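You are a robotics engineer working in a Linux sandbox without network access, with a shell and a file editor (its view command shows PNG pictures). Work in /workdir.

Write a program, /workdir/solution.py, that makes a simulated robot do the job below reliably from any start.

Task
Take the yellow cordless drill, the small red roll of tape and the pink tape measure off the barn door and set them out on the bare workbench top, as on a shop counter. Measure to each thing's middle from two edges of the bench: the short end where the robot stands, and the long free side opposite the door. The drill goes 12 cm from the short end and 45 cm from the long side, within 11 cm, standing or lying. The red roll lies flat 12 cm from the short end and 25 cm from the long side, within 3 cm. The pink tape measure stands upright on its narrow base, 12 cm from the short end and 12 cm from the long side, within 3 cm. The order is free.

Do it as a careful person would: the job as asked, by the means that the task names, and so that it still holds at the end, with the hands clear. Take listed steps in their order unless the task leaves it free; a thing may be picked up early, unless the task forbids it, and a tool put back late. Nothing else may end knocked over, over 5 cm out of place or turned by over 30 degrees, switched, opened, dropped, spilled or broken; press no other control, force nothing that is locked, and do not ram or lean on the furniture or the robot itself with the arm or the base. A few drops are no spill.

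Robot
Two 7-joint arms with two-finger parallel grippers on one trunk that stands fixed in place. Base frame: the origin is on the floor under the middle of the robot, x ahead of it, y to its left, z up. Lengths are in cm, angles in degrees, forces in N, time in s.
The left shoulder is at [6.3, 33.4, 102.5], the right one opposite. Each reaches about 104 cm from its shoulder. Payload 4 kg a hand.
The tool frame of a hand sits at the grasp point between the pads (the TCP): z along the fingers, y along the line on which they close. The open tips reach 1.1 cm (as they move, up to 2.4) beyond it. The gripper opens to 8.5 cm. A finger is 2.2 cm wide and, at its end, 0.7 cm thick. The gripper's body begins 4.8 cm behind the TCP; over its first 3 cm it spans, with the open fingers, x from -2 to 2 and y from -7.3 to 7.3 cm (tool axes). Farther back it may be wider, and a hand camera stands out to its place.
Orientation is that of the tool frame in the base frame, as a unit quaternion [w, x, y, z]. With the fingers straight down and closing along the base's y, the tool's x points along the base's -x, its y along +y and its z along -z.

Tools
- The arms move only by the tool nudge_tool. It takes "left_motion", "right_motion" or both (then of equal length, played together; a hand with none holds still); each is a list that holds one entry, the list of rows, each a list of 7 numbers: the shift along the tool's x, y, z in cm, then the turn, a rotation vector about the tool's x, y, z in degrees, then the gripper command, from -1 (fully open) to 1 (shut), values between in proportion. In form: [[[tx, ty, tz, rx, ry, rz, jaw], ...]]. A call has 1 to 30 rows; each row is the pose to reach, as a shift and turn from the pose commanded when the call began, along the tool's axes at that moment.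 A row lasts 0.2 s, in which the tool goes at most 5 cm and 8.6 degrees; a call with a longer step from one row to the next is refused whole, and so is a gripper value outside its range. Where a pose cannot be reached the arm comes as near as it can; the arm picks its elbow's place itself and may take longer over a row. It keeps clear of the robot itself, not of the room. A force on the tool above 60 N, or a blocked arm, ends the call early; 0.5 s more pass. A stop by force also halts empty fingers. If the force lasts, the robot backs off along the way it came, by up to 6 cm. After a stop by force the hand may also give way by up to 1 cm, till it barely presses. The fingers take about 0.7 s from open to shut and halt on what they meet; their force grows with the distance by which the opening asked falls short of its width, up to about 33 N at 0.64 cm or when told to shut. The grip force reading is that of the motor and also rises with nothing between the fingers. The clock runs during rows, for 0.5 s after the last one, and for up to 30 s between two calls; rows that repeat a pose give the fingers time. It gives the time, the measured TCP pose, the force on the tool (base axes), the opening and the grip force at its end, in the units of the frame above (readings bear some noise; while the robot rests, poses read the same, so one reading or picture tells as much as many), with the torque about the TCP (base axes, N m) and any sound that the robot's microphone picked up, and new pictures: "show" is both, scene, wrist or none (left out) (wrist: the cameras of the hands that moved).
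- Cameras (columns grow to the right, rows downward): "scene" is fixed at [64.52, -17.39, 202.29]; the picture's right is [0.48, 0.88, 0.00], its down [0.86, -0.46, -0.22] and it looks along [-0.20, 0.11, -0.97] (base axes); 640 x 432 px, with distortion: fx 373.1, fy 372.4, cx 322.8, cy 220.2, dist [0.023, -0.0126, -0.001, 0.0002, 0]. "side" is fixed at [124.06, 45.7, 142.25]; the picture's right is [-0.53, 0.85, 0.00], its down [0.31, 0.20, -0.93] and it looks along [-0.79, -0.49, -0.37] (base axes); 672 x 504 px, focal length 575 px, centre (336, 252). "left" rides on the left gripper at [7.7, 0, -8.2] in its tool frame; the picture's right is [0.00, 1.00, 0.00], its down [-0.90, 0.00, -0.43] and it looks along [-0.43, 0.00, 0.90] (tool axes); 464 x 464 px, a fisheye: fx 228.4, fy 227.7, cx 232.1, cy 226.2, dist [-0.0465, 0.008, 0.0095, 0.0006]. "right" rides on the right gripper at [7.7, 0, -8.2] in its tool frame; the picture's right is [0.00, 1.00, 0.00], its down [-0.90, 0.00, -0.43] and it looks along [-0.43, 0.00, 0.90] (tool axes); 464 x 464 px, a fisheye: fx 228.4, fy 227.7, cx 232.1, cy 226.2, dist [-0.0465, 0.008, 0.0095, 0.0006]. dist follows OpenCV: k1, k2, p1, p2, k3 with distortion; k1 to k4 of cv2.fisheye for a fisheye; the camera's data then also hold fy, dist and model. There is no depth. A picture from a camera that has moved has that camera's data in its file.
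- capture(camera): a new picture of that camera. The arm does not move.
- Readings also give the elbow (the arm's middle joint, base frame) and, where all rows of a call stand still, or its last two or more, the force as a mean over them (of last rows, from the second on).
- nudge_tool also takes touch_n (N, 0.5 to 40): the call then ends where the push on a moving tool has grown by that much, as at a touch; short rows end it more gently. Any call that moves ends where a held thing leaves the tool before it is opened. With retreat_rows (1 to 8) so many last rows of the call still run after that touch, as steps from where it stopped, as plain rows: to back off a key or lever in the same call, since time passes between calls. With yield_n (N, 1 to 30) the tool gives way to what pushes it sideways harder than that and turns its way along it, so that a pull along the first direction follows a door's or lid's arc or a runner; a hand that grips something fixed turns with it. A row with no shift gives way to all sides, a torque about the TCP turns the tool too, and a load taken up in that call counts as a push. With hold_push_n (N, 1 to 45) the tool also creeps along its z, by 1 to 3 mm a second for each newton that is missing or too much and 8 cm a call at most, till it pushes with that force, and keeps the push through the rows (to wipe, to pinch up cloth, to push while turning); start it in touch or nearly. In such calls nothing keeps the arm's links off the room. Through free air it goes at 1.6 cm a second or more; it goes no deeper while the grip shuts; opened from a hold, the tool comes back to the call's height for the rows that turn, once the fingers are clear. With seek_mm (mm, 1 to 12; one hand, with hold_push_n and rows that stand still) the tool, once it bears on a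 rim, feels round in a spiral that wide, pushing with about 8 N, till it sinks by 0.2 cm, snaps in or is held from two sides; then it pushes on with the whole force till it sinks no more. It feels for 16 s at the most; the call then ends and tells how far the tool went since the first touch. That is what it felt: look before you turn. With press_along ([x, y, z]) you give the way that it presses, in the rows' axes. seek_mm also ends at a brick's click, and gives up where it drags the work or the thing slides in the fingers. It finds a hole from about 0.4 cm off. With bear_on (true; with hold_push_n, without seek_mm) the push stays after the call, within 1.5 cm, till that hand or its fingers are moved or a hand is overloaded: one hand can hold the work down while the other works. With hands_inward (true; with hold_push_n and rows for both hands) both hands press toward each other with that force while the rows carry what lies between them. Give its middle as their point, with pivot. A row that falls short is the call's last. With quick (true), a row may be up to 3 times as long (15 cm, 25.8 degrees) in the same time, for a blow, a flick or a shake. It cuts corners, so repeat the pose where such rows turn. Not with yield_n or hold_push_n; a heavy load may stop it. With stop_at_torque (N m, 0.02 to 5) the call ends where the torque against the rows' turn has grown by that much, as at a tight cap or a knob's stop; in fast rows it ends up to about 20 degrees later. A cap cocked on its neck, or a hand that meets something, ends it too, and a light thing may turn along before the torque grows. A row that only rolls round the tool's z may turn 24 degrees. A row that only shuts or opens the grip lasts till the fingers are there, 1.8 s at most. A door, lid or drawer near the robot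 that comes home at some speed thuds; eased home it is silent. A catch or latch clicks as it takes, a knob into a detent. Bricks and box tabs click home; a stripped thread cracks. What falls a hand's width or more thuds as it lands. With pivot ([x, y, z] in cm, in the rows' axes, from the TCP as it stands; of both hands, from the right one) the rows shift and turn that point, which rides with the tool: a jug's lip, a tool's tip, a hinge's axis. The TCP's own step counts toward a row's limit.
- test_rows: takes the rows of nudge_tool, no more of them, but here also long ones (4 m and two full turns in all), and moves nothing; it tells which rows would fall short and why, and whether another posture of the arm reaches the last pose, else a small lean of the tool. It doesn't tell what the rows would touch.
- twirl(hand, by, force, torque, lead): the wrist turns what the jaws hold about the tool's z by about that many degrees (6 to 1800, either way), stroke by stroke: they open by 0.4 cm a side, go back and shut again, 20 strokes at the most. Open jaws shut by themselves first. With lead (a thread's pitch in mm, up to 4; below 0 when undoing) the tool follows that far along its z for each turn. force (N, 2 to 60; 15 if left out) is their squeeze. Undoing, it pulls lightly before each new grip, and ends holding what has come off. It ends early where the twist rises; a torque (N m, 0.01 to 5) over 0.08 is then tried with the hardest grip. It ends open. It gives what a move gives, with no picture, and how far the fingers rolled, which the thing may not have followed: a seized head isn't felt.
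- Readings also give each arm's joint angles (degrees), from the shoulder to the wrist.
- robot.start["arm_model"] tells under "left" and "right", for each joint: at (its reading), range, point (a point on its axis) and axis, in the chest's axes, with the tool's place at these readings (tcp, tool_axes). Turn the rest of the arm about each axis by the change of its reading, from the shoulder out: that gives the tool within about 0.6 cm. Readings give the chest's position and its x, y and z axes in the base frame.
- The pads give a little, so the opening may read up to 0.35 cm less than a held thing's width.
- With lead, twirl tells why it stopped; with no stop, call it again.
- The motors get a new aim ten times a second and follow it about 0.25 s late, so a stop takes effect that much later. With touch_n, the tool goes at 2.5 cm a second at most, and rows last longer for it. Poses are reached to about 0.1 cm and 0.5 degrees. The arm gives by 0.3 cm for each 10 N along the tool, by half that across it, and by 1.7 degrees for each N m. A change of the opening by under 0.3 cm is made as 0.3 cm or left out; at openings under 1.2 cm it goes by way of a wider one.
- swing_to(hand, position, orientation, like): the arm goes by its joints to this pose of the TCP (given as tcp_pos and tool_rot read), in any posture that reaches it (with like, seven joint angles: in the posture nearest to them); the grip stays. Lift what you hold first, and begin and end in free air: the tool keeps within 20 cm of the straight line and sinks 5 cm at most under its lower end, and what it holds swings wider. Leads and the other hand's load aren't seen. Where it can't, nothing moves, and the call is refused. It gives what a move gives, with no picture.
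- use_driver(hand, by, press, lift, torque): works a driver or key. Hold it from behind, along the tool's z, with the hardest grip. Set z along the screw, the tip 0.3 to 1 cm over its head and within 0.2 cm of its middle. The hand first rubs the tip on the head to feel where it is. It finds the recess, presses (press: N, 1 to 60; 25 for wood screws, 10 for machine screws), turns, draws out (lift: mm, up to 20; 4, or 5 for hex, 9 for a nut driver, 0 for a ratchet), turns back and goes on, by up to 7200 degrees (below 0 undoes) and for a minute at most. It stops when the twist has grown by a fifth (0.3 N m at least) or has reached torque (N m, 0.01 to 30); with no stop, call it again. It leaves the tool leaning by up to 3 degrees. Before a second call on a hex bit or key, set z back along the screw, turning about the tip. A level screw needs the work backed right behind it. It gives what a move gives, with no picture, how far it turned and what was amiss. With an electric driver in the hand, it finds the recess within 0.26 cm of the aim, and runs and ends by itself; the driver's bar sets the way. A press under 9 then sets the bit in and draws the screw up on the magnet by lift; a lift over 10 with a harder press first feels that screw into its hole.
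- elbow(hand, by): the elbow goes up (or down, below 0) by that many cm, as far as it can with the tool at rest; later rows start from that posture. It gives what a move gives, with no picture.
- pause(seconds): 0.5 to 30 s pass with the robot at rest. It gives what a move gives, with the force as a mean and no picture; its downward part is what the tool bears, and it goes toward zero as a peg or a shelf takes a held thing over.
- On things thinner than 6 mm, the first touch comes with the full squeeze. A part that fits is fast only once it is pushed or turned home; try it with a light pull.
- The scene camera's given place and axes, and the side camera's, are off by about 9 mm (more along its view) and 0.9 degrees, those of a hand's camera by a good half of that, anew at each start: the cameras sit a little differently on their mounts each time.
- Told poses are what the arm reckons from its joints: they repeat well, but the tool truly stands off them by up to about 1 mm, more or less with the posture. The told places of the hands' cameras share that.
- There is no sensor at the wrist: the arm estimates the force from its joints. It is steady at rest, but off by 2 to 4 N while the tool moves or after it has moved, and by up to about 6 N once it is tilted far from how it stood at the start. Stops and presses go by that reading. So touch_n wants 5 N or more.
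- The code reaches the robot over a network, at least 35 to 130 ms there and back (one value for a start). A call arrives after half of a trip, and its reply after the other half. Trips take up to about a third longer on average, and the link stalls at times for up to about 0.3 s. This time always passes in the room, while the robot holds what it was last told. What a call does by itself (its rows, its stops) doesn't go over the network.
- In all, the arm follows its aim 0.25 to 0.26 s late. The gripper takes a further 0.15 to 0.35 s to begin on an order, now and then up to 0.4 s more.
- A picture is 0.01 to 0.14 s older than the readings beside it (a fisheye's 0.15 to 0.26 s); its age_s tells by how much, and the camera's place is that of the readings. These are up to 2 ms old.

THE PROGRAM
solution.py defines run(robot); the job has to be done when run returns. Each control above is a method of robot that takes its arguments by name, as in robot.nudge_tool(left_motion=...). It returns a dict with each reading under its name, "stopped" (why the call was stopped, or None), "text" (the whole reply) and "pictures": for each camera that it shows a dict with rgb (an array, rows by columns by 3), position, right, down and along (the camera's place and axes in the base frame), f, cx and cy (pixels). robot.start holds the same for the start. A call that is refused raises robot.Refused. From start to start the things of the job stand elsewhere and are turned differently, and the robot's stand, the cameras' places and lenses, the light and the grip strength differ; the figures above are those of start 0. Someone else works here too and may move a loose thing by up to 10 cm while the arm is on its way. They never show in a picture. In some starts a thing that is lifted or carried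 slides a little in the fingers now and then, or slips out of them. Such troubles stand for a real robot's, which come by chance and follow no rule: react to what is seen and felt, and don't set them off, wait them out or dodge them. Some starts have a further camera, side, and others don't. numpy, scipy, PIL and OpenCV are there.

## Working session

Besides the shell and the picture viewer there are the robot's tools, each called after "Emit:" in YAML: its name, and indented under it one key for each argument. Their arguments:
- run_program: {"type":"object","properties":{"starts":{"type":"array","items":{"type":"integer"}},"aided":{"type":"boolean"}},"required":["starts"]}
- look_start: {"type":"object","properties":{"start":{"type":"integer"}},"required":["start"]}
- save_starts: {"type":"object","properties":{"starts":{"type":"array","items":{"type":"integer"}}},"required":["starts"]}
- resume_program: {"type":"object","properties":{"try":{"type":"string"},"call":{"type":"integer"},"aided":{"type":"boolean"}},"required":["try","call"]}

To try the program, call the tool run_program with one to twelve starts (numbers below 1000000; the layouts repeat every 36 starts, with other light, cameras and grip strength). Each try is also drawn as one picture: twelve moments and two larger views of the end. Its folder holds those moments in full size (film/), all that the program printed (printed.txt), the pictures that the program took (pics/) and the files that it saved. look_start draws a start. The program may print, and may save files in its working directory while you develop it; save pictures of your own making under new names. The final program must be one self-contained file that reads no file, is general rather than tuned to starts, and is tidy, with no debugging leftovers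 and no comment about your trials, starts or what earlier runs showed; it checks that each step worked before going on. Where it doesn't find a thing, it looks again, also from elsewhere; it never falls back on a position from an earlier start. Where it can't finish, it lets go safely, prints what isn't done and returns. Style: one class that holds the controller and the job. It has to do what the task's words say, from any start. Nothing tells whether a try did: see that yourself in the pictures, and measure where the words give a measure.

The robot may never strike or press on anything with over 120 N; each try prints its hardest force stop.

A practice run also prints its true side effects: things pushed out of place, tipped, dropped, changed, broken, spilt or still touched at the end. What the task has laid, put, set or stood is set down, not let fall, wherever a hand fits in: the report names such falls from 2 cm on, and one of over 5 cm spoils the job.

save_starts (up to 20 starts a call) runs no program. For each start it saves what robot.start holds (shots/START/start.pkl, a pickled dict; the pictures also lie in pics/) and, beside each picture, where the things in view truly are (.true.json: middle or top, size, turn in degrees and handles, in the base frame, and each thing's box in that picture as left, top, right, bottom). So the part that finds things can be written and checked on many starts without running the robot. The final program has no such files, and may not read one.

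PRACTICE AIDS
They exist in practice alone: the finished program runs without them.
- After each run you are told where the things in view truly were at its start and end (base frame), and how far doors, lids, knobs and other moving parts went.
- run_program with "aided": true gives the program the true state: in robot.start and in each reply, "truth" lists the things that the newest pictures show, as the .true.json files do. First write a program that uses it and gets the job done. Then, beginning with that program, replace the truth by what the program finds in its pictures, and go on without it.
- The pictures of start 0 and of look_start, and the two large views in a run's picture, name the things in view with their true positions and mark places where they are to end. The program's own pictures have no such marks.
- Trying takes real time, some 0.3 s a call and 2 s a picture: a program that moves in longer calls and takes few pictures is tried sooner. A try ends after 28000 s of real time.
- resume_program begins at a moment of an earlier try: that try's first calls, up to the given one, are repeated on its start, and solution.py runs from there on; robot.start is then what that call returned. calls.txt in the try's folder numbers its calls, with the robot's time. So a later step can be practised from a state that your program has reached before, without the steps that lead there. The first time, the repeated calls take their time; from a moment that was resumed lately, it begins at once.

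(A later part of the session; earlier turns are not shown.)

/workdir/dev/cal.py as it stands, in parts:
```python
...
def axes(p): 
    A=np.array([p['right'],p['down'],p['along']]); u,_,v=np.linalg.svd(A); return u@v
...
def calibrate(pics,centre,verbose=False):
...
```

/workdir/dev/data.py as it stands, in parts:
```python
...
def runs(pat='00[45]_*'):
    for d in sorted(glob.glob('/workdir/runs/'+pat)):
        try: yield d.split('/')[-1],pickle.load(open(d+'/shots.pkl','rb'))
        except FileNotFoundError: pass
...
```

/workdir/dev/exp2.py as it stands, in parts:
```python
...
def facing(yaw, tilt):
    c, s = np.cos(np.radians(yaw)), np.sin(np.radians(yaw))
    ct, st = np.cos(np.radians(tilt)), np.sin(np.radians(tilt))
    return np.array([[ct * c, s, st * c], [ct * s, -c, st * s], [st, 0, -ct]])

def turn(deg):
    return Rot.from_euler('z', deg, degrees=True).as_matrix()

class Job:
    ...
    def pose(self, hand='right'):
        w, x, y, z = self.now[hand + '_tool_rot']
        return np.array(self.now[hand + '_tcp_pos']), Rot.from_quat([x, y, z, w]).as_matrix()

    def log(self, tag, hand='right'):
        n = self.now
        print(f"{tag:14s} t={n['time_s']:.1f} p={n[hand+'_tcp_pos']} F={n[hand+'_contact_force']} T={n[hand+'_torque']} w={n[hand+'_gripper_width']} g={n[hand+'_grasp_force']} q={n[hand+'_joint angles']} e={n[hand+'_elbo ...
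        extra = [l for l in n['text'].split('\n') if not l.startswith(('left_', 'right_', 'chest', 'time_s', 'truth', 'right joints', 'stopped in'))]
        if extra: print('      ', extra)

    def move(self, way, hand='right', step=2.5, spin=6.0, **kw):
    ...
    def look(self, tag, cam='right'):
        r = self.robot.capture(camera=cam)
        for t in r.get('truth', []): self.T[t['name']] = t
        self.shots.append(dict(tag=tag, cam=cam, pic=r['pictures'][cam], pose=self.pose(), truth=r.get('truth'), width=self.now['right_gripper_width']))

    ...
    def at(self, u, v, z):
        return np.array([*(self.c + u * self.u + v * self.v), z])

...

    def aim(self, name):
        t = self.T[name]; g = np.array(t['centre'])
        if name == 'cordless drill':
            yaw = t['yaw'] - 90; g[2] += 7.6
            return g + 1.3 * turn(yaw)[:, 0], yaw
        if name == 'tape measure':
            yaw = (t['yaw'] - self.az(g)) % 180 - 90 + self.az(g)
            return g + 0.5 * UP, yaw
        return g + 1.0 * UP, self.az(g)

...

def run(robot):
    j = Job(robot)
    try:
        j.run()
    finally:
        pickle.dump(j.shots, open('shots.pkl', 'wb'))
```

View /workdir/tmp/a.png

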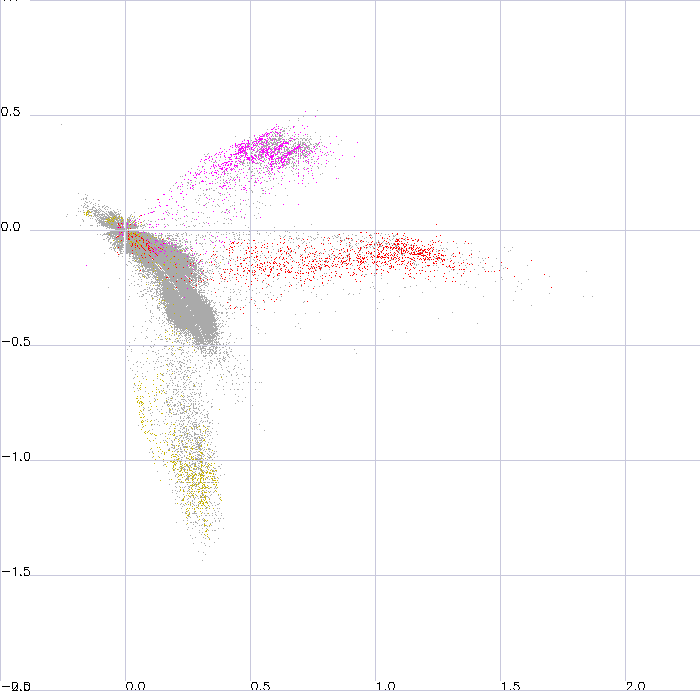

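```bash
cd /workdir; cat > tmp/t.py <<'E'
import sys; sys.path.insert(0,'/workdir/dev')
from cal import *
R=dict(runs())
for r in ('004_start0','005_start2','005_start22'):
    V=[s for s in R[r] if s['tag'].startswith(('cal','survey','above'))]
    pics=[s['pic'] for s in V]; centre=V[0]['pose'][0]
    print(r,[p['age_s'] for p in pics])
    for s in V:
        p,Rt=s['pose']; print('   ',((s['pic']['position']-p)@Rt).round(2),Rot.from_matrix(Rt.T@axes(s['pic']).T).as_euler('xyz',degrees=True).round(2))
    for drop in range(len(V)):
        x,P,n,med=calibrate([p for k,p in enumerate(pics) if k!=drop],centre)
        lo=P[(P[:,2]>84)&(P[:,2]<87.5),2]
        print('  drop',drop,x.round(2),n,round(med,3),np.median(lo).round(2))
E
python3 tmp/t.py
```

```text
004_start0 [0.219, 0.196, 0.216, 0.212, 0.202, 0.198, 0.198, 0.218]
    [ 7.6  -0.07 -8.11] [-2.544e+01 -4.000e-02  8.995e+01]
    [ 7.53  0.02 -8.14] [-2.535e+01 -1.000e-02  8.986e+01]
    [ 7.63  0.13 -8.1 ] [-2.544e+01 -7.000e-02  8.982e+01]
    [ 7.74  0.12 -8.1 ] [-25.5   -0.14  89.95]
    [ 7.73  0.12 -8.14] [-2.546e+01 -4.000e-02  8.996e+01]
    [ 7.7   0.14 -8.21] [-25.46  -0.15  89.98]
    [ 7.76  0.1  -8.07] [-25.59  -0.12  89.92]
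    [ 7.74  0.12 -8.1 ] [-25.42  -0.13  89.89]
  drop 0 [-0.26  0.09 -0.8   0.09  0.53  0.03] 1572 0.056 86.82
  drop 1 [-0.21  0.09 -0.67  0.19  0.5  -0.01] 1661 0.065 86.74
  drop 2 [-0.19  0.1  -0.75  0.13  0.47  0.01] 1812 0.055 86.8
  drop 3 [-0.21  0.08 -0.34  0.37  0.54 -0.02] 1504 0.059 86.27
  drop 4 [-0.2   0.12 -0.72  0.15  0.47  0.01] 1968 0.059 86.85
  drop 5 [-0.21  0.08 -0.67  0.16  0.5  -0.03] 2192 0.06 86.72
  drop 6 [-0.2   0.22 -0.89  0.2   0.49 -0.07] 1806 0.06 86.94
  drop 7 [-0.17  0.16 -0.65  0.27  0.45 -0.03] 1453 0.066 86.64
005_start2 [0.233, 0.229, 0.231, 0.237, 0.229, 0.254, 0.236]
    [ 7.65 -0.12 -8.11] [-25.36  -0.    90.1 ]
    [ 7.57 -0.01 -8.13] [-25.53  -0.15  90.01]
    [ 7.55  0.09 -8.17] [-2.553e+01 -8.000e-02  9.003e+01]
    [ 7.68  0.14 -8.14] [-2.556e+01  4.000e-02  9.007e+01]
    [ 7.65  0.05 -8.18] [-2.551e+01  8.000e-02  9.007e+01]
    [ 7.69  0.14 -8.15] [-2.555e+01  4.000e-02  9.000e+01]
    [ 7.69  0.12 -8.13] [-25.59   0.17  90.03]
  drop 0 [-0.66  0.78 -0.76 -0.29  1.05  0.15] 557 0.172 87.02
  drop 1 [-0.32  0.56 -0.92 -0.6   0.48  0.12] 591 0.16 86.84
  drop 2 [-0.55  0.67 -0.81 -0.22  0.91 -0.03] 625 0.171 87.01
  drop 3 [-0.55  0.45 -0.32 -0.14  1.    0.28] 490 0.196 86.66
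  drop 4 [-0.23  0.76 -1.25 -0.65  0.35  0.36] 674 0.188 87.2
  drop 5 [-0.44  0.77 -1.06 -0.25  0.81 -0.17] 539 0.178 87.05
  drop 6 [-0.17  0.6  -0.82 -0.1   0.36 -0.01] 604 0.174 86.6
005_start22 [0.254, 0.259, 0.257, 0.255, 0.244, 0.256, 0.259]
    [ 7.86 -0.06 -8.22] [-25.41  -0.16  90.11]
    [ 7.7  -0.17 -8.2 ] [-2.564e+01 -5.000e-02  9.004e+01]
    [ 7.57 -0.14 -8.24] [-25.66   0.16  89.96]
    [ 7.53 -0.05 -8.18] [-2.558e+01  5.000e-02  8.994e+01]
    [ 7.52 -0.03 -8.24] [-2.561e+01  3.000e-02  9.008e+01]
    [ 7.56  0.04 -8.28] [-25.4    0.26  90.01]
    [ 7.54  0.04 -8.15] [-25.56   0.18  90.03]
  drop 0 [ 0.67  0.44 -0.64 -0.32 -0.32 -0.13] 1057 0.119 86.75
  drop 1 [ 0.57  0.39 -0.59 -0.28 -0.19 -0.15] 1154 0.111 86.68
  drop 2 [ 0.59  0.42 -0.66 -0.31 -0.2  -0.12] 1199 0.098 86.74
  drop 3 [ 0.66  0.41 -0.47 -0.2  -0.26 -0.15] 980 0.097 86.54
  drop 4 [ 0.55  0.31 -0.51 -0.3  -0.12 -0.29] 1338 0.096 86.58
  drop 5 [ 0.58  0.66 -1.25 -0.36 -0.17 -0.21] 1189 0.104 87.24
  drop 6 [ 0.56  0.29 -0.75 -0.51 -0.18  0.  ] 1223 0.106 86.85
```

```bash
cd /workdir; python3 - <<'E'
s=open('dev/exp2.py').read()
a=s.index("    def aim("); b=s.index("def run(robot)")
s=s[:a]+'''    def ik(self, p, R):
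        w = p - 30.97 * R[:, 2] - self.sh['right']; a, b = 42.08, 31.43
        az = np.arctan2(w[1], w[0]); d = np.linalg.norm(w)
        q4 = np.arccos(np.clip((d * d - a * a - b * b) / (2 * a * b), -1, 1))
        q2 = np.arctan2(np.hypot(w[0], w[1]), w[2]) - np.arctan2(b * np.sin(q4), a + b * np.cos(q4))
        M = Rot.from_euler('ZY', [az, q2 + q4]).as_matrix().T @ R @ turn(180)
        s = 1 if M[0, 2] >= 0 else -1
        q5 = -np.arctan2(s * M[1, 2], s * M[0, 2]); q6 = s * np.arccos(np.clip(M[2, 2], -1, 1)); q7 = -np.arctan2(s * M[2, 1], -s * M[2, 0])
        return np.degrees([az, q2, 0, q4, q5, q6, q7])

    def swing(self, p, R):
        x, y, z, w = Rot.from_matrix(R).as_quat(); q = self.ik(p, R)
        try:
            self.now = self.robot.swing_to(hand='right', position=[float(v) for v in p], orientation=[w, x, y, z], like=[float(v) for v in q])
        except self.robot.Refused as e:
            print('REFUSED', e, q.round()); return
        self.log('swing'); print('    want', p.round(2), q.round())

    def shot(self, tag):
        self.now = self.robot.pause(seconds=0.6); self.look(tag)

    def run(self):
        T = self.T
        yaw = np.radians(T['tape measure']['yaw'] - 90)
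        self.u = np.array([np.cos(yaw), np.sin(yaw)]); self.v = np.array([self.u[1], -self.u[0]])
        self.c = np.array(T['cordless drill']['centre'][:2]) + 14.27 * self.u - 74.15 * self.v
        p, R = self.pose('left'); s = self.sh['left']; a0 = self.az(p, 'left')
        r0 = np.hypot(*(p - s)[:2])
        self.move([(np.array([*(s[:2] + (r0 + (36 - r0) * k / 8) * turn(a0 + (70 - a0) * k / 8)[:2, 0]), p[2] + (120 - p[2]) * k / 8]), turn((70 - a0) * k / 8) @ R) for k in range(1, 9)], 'left', step=4, spin=8)
        p, R = self.pose()
        p1 = np.array([p[0], p[1], max(p[2], 124)])
        lean = Rot.from_rotvec(-15 * turn(self.az(p))[:, 1], degrees=True).as_matrix()
        p2 = np.array([p[0], p[1], 129])
        self.move([(p1, R), (p2, lean @ R)]); self.log('rise')
        self.swing(p2, facing(self.az(p), 15))
        for u, v, z, t, roll, tag in ((-6, 58, 127, 25, 0, 'above'), (8, 42, 115, 30, 0, None), (12, 40, 106, 25, -135, 'cal'), (12, 40, 106, 25, -45, 'cal'), (12, 40, 106, 25, 45, 'cal'), (12, 40, 106, 25, 135, 'cal'), (8, 16, 106, 45, 0, 'survey'), (26, 40, 108, 55, 0, 'survey'), (24, 58, 108, 45, -40, 'survey'), (8, 45, 120, 35, 0, None), (-6, 62, 127, 22, -60, 'above'), (-13, 74, 128, 15, 0, 'drill'), (-13, 86, 128, 10, 60, 'drill'), (-3, 84, 127, 18, 0, 'drill')):
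            q = self.at(u, v, z)
            self.swing(q, facing(self.az(q), t) @ turn(roll))
            if tag: self.shot(tag)

'''+s[b:]
s=s.replace("def run(robot):\n","def run(robot):\n    import sys\n    sys.stdout = open('log.txt', 'w', buffering=1)\n")
open('dev/exp3.py','w').write(s)
E
cp dev/exp3.py solution.py
```

```text
(no output)
```

Emit:
run_program:
  starts: [2,7,22]
  aided: true

```text
start 2: the program ran to its end; ended at 86 s after 41 calls; force stops 0; side effects: none; picture: runs/006_start2/film.png
truly, at the start (base frame, cm): cordless drill middle [39.8, -44.1, 105.4], turned 112.0 degrees; insulating tape middle [66.5, -39.7, 91.3], turned -152.0 degrees; tape measure middle [79.8, -36.1, 93.9], turned 90.0 degrees; drill gear slider middle [39.4, -44.2, 116.2], slid to 0.0 (shut 0.0, open 1.2); drill direction switch middle [40.0, -43.5, 108.9], slid to 0.5 (shut -0.5, open 0.5); drill clutch collar middle [46.5, -41.4, 112.6], turned to 0.0 degrees (shut 0.0, open 240.0); drill trigger middle [41.4, -43.5, 106.7], slid to -0.0 (shut 0.0, open 0.9); drill chuck middle [50.1, -39.9, 112.6], turned to -0.0 degrees (shut 0.0, open 360.0); chuck sleeve middle [50.2, -39.9, 112.6], turned to 0.0 degrees (shut 0.0, open 180.0); 35 mm Forstner bit middle [54.2, -38.3, 112.6], turned 112.0 degrees; black battery pack release key middle [44.8, -42.1, 95.3], turned to -0.0 degrees (shut 0.0, open 9.0); black battery pack middle [40.5, -43.8, 93.0], turned 112.0 degrees
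truly, at the end (base frame, cm): cordless drill middle [39.8, -44.1, 105.4], turned 112.0 degrees; insulating tape middle [66.5, -39.7, 91.3], turned -152.0 degrees; tape measure middle [79.8, -36.1, 93.9], turned 90.0 degrees; drill gear slider middle [39.4, -44.2, 116.2], slid to 0.0 (shut 0.0, open 1.2); drill clutch collar middle [46.5, -41.4, 112.6], turned to 0.0 degrees (shut 0.0, open 240.0); drill chuck middle [50.1, -39.9, 112.6], turned to -0.0 degrees (shut 0.0, open 360.0); chuck sleeve middle [50.2, -39.9, 112.6], turned to 0.0 degrees (shut 0.0, open 180.0); 35 mm Forstner bit middle [54.2, -38.3, 112.6], turned 112.0 degrees; drill direction switch middle [40.0, -43.5, 108.9], slid to 0.5 (shut -0.5, open 0.5); drill trigger middle [41.4, -43.5, 106.7], slid to -0.0 (shut 0.0, open 0.9); black battery pack release key middle [44.8, -42.1, 95.3], turned to -0.0 degrees (shut 0.0, open 9.0); black battery pack middle [40.5, -43.8, 93.0], turned 112.0 degrees
truly, parts that move: drill gear slider slides from 0 (shut) to 12 (open) mm: 0 at the start, 0 to 0 on the way, 0 at the end; drill direction switch slides from -5 (shut) to 5 (open) mm: 5 at the start, 5 to 5 on the way, 5 at the end; drill clutch collar turns from 0 (shut) to 240 (open) degrees: 0 at the start, 0 to 0 on the way, 0 at the end; drill trigger slides from 0 (shut) to 9 (open) mm: -0 at the start, -0 to -0 on the way, -0 at the end; drill chuck turns from 0 (shut) to 360 (open) degrees: -0 at the start, -0 to -0 on the way, -0 at the end; chuck sleeve turns from 0 (shut) to 180 (open) degrees: 0 at the start, 0 to 0 on the way, 0 at the end; black battery pack release key turns from 0 (shut) to 9 (open) degrees: -0 at the start, -0 to -0 on the way, -0 at the end

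start 7: the program ran to its end; ended at 89 s after 42 calls; force stops 0; side effects: none; picture: runs/006_start7/film.png
truly, at the start (base frame, cm): cordless drill middle [4.0, -52.2, 105.4], turned 67.0 degrees; workbench top top [112.8, -98.0, 86.0], turned 45.0 degrees; insulating tape middle [27.1, -68.0, 91.3], turned -171.0 degrees; tape measure middle [47.1, -90.9, 93.9], turned 45.0 degrees; drill clutch collar middle [10.7, -55.1, 112.6], turned to 0.0 degrees (shut 0.0, open 240.0); drill chuck middle [14.2, -56.6, 112.6], turned to -0.0 degrees (shut 0.0, open 360.0); chuck sleeve middle [14.3, -56.6, 112.6], turned to 0.0 degrees (shut 0.0, open 180.0); drill gear slider middle [3.6, -52.1, 116.2], slid to 0.0 (shut 0.0, open 1.2); 35 mm Forstner bit middle [18.3, -58.3, 112.6], turned 67.0 degrees; drill direction switch middle [4.6, -51.9, 108.9], slid to 0.5 (shut -0.5, open 0.5); drill trigger middle [5.6, -52.9, 106.7], slid to -0.0 (shut 0.0, open 0.9); black battery pack release key middle [8.9, -54.3, 95.3], turned to -0.0 degrees (shut 0.0, open 9.0); black battery pack middle [4.7, -52.6, 93.0], turned 67.0 degrees
truly, at the end (base frame, cm): cordless drill middle [4.0, -52.2, 105.4], turned 67.0 degrees; workbench top top [112.8, -98.0, 86.0], turned 45.0 degrees; insulating tape middle [27.1, -68.0, 91.3], turned -171.0 degrees; tape measure middle [47.1, -90.9, 93.9], turned 45.0 degrees; drill gear slider middle [3.6, -52.1, 116.2], slid to 0.0 (shut 0.0, open 1.2); drill clutch collar middle [10.7, -55.1, 112.6], turned to 0.0 degrees (shut 0.0, open 240.0); drill chuck middle [14.2, -56.6, 112.6], turned to -0.0 degrees (shut 0.0, open 360.0); chuck sleeve middle [14.3, -56.6, 112.6], turned to 0.0 degrees (shut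 0.0, open 180.0); 35 mm Forstner bit middle [18.3, -58.3, 112.6], turned 67.0 degrees; drill direction switch middle [4.6, -51.9, 108.9], slid to 0.5 (shut -0.5, open 0.5); drill trigger middle [5.6, -52.9, 106.7], slid to -0.0 (shut 0.0, open 0.9); black battery pack release key middle [8.9, -54.3, 95.3], turned to -0.0 degrees (shut 0.0, open 9.0); black battery pack middle [4.7, -52.6, 93.0], turned 67.0 degrees
truly, parts that move: drill clutch collar turns from 0 (shut) to 240 (open) degrees: 0 at the start, 0 to 0 on the way, 0 at the end; drill chuck turns from 0 (shut) to 360 (open) degrees: -0 at the start, -0 to -0 on the way, -0 at the end; chuck sleeve turns from 0 (shut) to 180 (open) degrees: 0 at the start, 0 to 0 on the way, 0 at the end; drill gear slider slides from 0 (shut) to 12 (open) mm: 0 at the start, 0 to 0 on the way, 0 at the end; drill direction switch slides from -5 (shut) to 5 (open) mm: 5 at the start, 5 to 5 on the way, 5 at the end; drill trigger slides from 0 (shut) to 9 (open) mm: -0 at the start, -0 to -0 on the way, -0 at the end; black battery pack release key turns from 0 (shut) to 9 (open) degrees: -0 at the start, -0 to -0 on the way, -0 at the end

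start 22: the program ran to its end; ended at 87 s after 41 calls; force stops 0; side effects: none; picture: runs/006_start22/film.png
truly, at the start (base frame, cm): cordless drill middle [34.7, -29.1, 105.4], turned 112.0 degrees; workbench top top [144.0, 15.5, 86.0], turned 90.0 degrees; insulating tape middle [62.4, -21.5, 91.3], turned -93.0 degrees; tape measure middle [95.9, -22.4, 93.9], turned 90.0 degrees; drill gear slider middle [34.4, -29.3, 116.2], slid to 0.0 (shut 0.0, open 1.2); drill clutch collar middle [41.5, -26.4, 112.6], turned to 0.0 degrees (shut 0.0, open 240.0); drill chuck middle [45.0, -25.0, 112.6], turned to -0.0 degrees (shut 0.0, open 360.0); chuck sleeve middle [45.2, -24.9, 112.6], turned to 0.0 degrees (shut 0.0, open 180.0); drill direction switch middle [35.0, -28.5, 108.9], slid to 0.5 (shut -0.5, open 0.5); drill trigger middle [36.4, -28.5, 106.7], slid to -0.0 (shut 0.0, open 0.9); 35 mm Forstner bit middle [49.2, -23.3, 112.6], turned 112.0 degrees; black battery pack release key middle [39.7, -27.1, 95.3], turned to -0.0 degrees (shut 0.0, open 9.0); black battery pack middle [35.5, -28.8, 93.0], turned 112.0 degrees
truly, at the end (base frame, cm): cordless drill middle [34.7, -29.1, 105.4], turned 112.0 degrees; workbench top top [144.0, 15.5, 86.0], turned 90.0 degrees; insulating tape middle [62.4, -21.5, 91.3], turned -93.0 degrees; tape measure middle [95.9, -22.4, 93.9], turned 90.0 degrees; drill gear slider middle [34.4, -29.3, 116.2], slid to 0.0 (shut 0.0, open 1.2); drill clutch collar middle [41.5, -26.4, 112.6], turned to 0.0 degrees (shut 0.0, open 240.0); drill chuck middle [45.0, -25.0, 112.6], turned to -0.0 degrees (shut 0.0, open 360.0); chuck sleeve middle [45.2, -24.9, 112.6], turned to 0.0 degrees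 (shut 0.0, open 180.0); 35 mm Forstner bit middle [49.2, -23.3, 112.6], turned 112.0 degrees; drill trigger middle [36.4, -28.5, 106.7], slid to -0.0 (shut 0.0, open 0.9); black battery pack release key middle [39.7, -27.1, 95.3], turned to -0.0 degrees (shut 0.0, open 9.0); black battery pack middle [35.5, -28.8, 93.0], turned 112.0 degrees
truly, parts that move: drill gear slider slides from 0 (shut) to 12 (open) mm: 0 at the start, 0 to 0 on the way, 0 at the end; drill clutch collar turns from 0 (shut) to 240 (open) degrees: 0 at the start, 0 to 0 on the way, 0 at the end; drill chuck turns from 0 (shut) to 360 (open) degrees: -0 at the start, -0 to -0 on the way, -0 at the end; chuck sleeve turns from 0 (shut) to 180 (open) degrees: 0 at the start, 0 to 0 on the way, 0 at the end; drill direction switch slides from -5 (shut) to 5 (open) mm: 5 at the start, 5 to 5 on the way, 5 at the end; drill trigger slides from 0 (shut) to 9 (open) mm: -0 at the start, -0 to -0 on the way, -0 at the end; black battery pack release key turns from 0 (shut) to 9 (open) degrees: -0 at the start, -0 to -0 on the way, -0 at the end
```

```bash
cd /workdir; ls; ls dev runs; cat dev/lib.py dev/data.py dev/cal.py dev/sheet.py
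```

```text
dev
pics
runs
shots
solution.py
start0
tmp
dev:
cal.py
data.py
exp1.py
exp2.py
exp3.py
lib.py
sheet.py

runs:
003_start1
004_start0
005_start1
005_start12
005_start17
005_start2
005_start21
005_start22
005_start6
005_start7
006_start2
006_start22
006_start7
import pickle,json,glob,os,cv2,numpy as np
def project(p,P):
    Q=(np.asarray(P,float)-p['position'])@np.array([p['right'],p['down'],p['along']]).T
    fy=p.get('fy',p['f'])
    if p.get('model')=='fisheye':
        r=np.hypot(Q[...,0],Q[...,1])+1e-9; th=np.arctan2(r,Q[...,2]); k=p['dist']; t2=th*th
        s=th*(1+t2*(k[0]+t2*(k[1]+t2*(k[2]+t2*k[3]))))/r
        x,y=Q[...,0]*s,Q[...,1]*s
    else:
        x,y=Q[...,0]/Q[...,2],Q[...,1]/Q[...,2]
        if 'dist' in p:
            k1,k2,p1,p2,k3=p['dist']; r2=np.minimum(x*x+y*y,2.5); g=1+r2*(k1+r2*(k2+r2*k3))
            x,y=x*g+2*p1*x*y+p2*(r2+2*x*x),y*g+p1*(r2+2*y*y)+2*p2*x*y
    return np.stack([p['f']*x+p['cx'],fy*y+p['cy']],-1)
def load(i):
    s=pickle.load(open(f'/workdir/shots/{i}/start.pkl','rb')); T={}
    for f in glob.glob(f'/workdir/shots/{i}/pics/*.true.json'):
        for t in json.load(open(f))['things']: T[t['name']]=t
    return s,T
def ids(): return sorted(int(d) for d in os.listdir('/workdir/shots'))
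def bench(T):
    yaw=np.radians(T['tape measure']['yaw']-90); u=np.array([np.cos(yaw),np.sin(yaw)]); v=np.array([u[1],-u[0]])
    if 'workbench top' in T: c=np.array(T['workbench top']['top'][:2])-95*u-29.5*v
    else: c=np.array(T['cordless drill']['centre'][:2])+14.27*u-74.15*v
    return c,u,v
import pickle,glob,numpy as np
def runs(pat='00[45]_*'):
    for d in sorted(glob.glob('/workdir/runs/'+pat)):
        try: yield d.split('/')[-1],pickle.load(open(d+'/shots.pkl','rb'))
        except FileNotFoundError: pass
def tr(s,name):
    for t in s['truth'] or []:
        if t['name']==name: return t
import sys; sys.path.insert(0,'/workdir/dev')
from lib import *; from data import *
from scipy.optimize import least_squares
from scipy.spatial.transform import Rotation as Rot
import time
HAND=np.array([[0,464],[0,330],[60,300],[105,295],[125,250],[180,250],[180,345],[285,345],[285,250],[340,250],[360,295],[405,300],[464,330],[464,464]])
def axes(p): 
    A=np.array([p['right'],p['down'],p['along']]); u,_,v=np.linalg.svd(A); return u@v
def rays(p,px):
    K=np.array([[p['f'],0,p['cx']],[0,p.get('fy',p['f']),p['cy']],[0,0,1]]); px=np.asarray(px,float).reshape(-1,1,2)
    if p.get('model')=='fisheye': n=cv2.fisheye.undistortPoints(px,K,np.array(p['dist']))
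    else: n=cv2.undistortPoints(px,K,np.array(p.get('dist',np.zeros(5)),float))
    d=np.c_[n.reshape(-1,2),np.ones(len(n))]; return d/np.linalg.norm(d,axis=1)[:,None]
def fixed(p,x):
    A=axes(p); q=dict(p); q['position']=p['position']+x[:3]@A
    q['right'],q['down'],q['along']=Rot.from_rotvec(x[3:6],degrees=True).as_matrix().T@A
    return q
def feats(p,centre,z=88,res=0.15,half=36):
    g=np.arange(-half,half,res); X,Y=np.meshgrid(g,g); P=np.stack([centre[0]+X,centre[1]-Y,np.full_like(X,z)],-1)
    m=project(p,P).astype(np.float32)
    ok=np.zeros((464,464),np.uint8); cv2.circle(ok,(232,226),215,255,-1); cv2.fillPoly(ok,[HAND],0)
    gray=cv2.cvtColor(p['rgb'],cv2.COLOR_RGB2GRAY).astype(np.float32)
    im=np.log(cv2.remap(gray,m[...,0],m[...,1],cv2.INTER_CUBIC).clip(0)+10); ok=cv2.remap(ok,m[...,0],m[...,1],cv2.INTER_NEAREST)
    im=(128+200*(im-cv2.GaussianBlur(im,(0,0),10))).clip(0,255).astype(np.uint8)
    k,d=cv2.SIFT_create(1500,contrastThreshold=0.02).detectAndCompute(im,cv2.erode(ok,np.ones((9,9))))
    xy=np.array([a.pt for a in k]); W=np.c_[centre[0]-half+xy[:,0]*res,centre[1]+half-xy[:,1]*res,np.full(len(xy),z)]
    D=(W-p['position'])@axes(p).T
    return W,D/np.linalg.norm(D,axis=1)[:,None],d
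def calibrate(pics,centre,verbose=False):
    F=[feats(p,centre) for p in pics]; M=[]
    for i in range(len(F)):
        for j in range(i):
            near=(np.linalg.norm(F[i][0][:,None]-F[j][0][None],axis=2)<5).astype(np.uint8)
            for m in cv2.BFMatcher().knnMatch(F[i][2],F[j][2],2,mask=near):
                if len(m)==2 and m[0].distance<0.7*m[1].distance: M.append((i,j,*F[i][1][m[0].queryIdx],*F[j][1][m[0].trainIdx]))
    M=np.array(M); I,J=M[:,0].astype(int),M[:,1].astype(int)
    A=np.array([axes(p) for p in pics]); C=np.array([p['position'] for p in pics])
    def geo(x):
        R=Rot.from_rotvec(x[3:6],degrees=True).as_matrix(); c=C+x[:3]@A
        a=np.einsum('ni,nij->nj',M[:,2:5]@R.T,A[I]); b=np.einsum('ni,nij->nj',M[:,5:8]@R.T,A[J])
        n=np.cross(a,b); s=np.linalg.norm(n,axis=1); d=c[J]-c[I]
        ta=np.einsum('ni,ni->n',np.cross(d,b),n)/s**2; tb=np.einsum('ni,ni->n',np.cross(d,a),n)/s**2
        return np.einsum('ni,ni->n',d,n)/s,(c[I]+ta[:,None]*a+c[J]+tb[:,None]*b)/2,s,ta
    e,P,s,t=geo(np.zeros(6)); keep=(s>0.15)&(abs(P[:,2]-88)<12)&(abs(e)<3); M,I,J=M[keep],I[keep],J[keep]
    x=np.zeros(6)
    for sc in (0.5,0.15,0.08):
        x=least_squares(lambda x:np.r_[geo(x)[0]/sc,x/[.5,.5,.7,.7,.7,.7]*0.7],x,loss='cauchy').x
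    e,P,s,t=geo(x); good=abs(e)<0.15
    return x,P[good],len(e),np.median(abs(e))
if __name__=='__main__':
    out={}
    for r,S in runs():
        t0=time.time()
        V=[s for s in S if s['tag'].startswith(('cal','survey','above'))]
        pics=[s['pic'] for s in V]
        x,P,n,med=calibrate(pics,V[0]['pose'][0])
        lo=P[(P[:,2]>84)&(P[:,2]<87.5),2]; hi=P[(P[:,2]>89.8)&(P[:,2]<92),2]
        print(r,x.round(2),n,len(P),round(med,3),len(lo),np.median(lo).round(2),len(hi),np.median(hi).round(2),round(time.time()-t0,1))
        out[r]=x
    pickle.dump(out,open('/workdir/tmp/cal.pkl','wb'))
import pickle,sys,cv2,numpy as np
def sheet(ims,cols,out='/workdir/tmp/a.png'):
    ims=list(ims)
    while len(ims)%cols: ims.append(np.zeros_like(ims[0]))
    cv2.imwrite(out,np.vstack([np.hstack(ims[k:k+cols]) for k in range(0,len(ims),cols)])[...,::-1])
if __name__=='__main__':
    S=pickle.load(open(sys.argv[1]+'/shots.pkl','rb'))
    if len(sys.argv)==2:
        for i,s in enumerate(S): print(i,s['tag'],[t['centre'] for t in s['truth'] or [] if t['name']=='insulating tape'],end='; ')
    else:
        ims=[]
        for i in map(int,sys.argv[2:]):
            im=cv2.resize(S[i]['pic']['rgb'],(464,464)).copy(); cv2.putText(im,f"{i} {S[i]['tag']}",(3,15),0,.5,(255,255,0)); ims.append(im)
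        sheet(ims,min(4,len(ims)))
```

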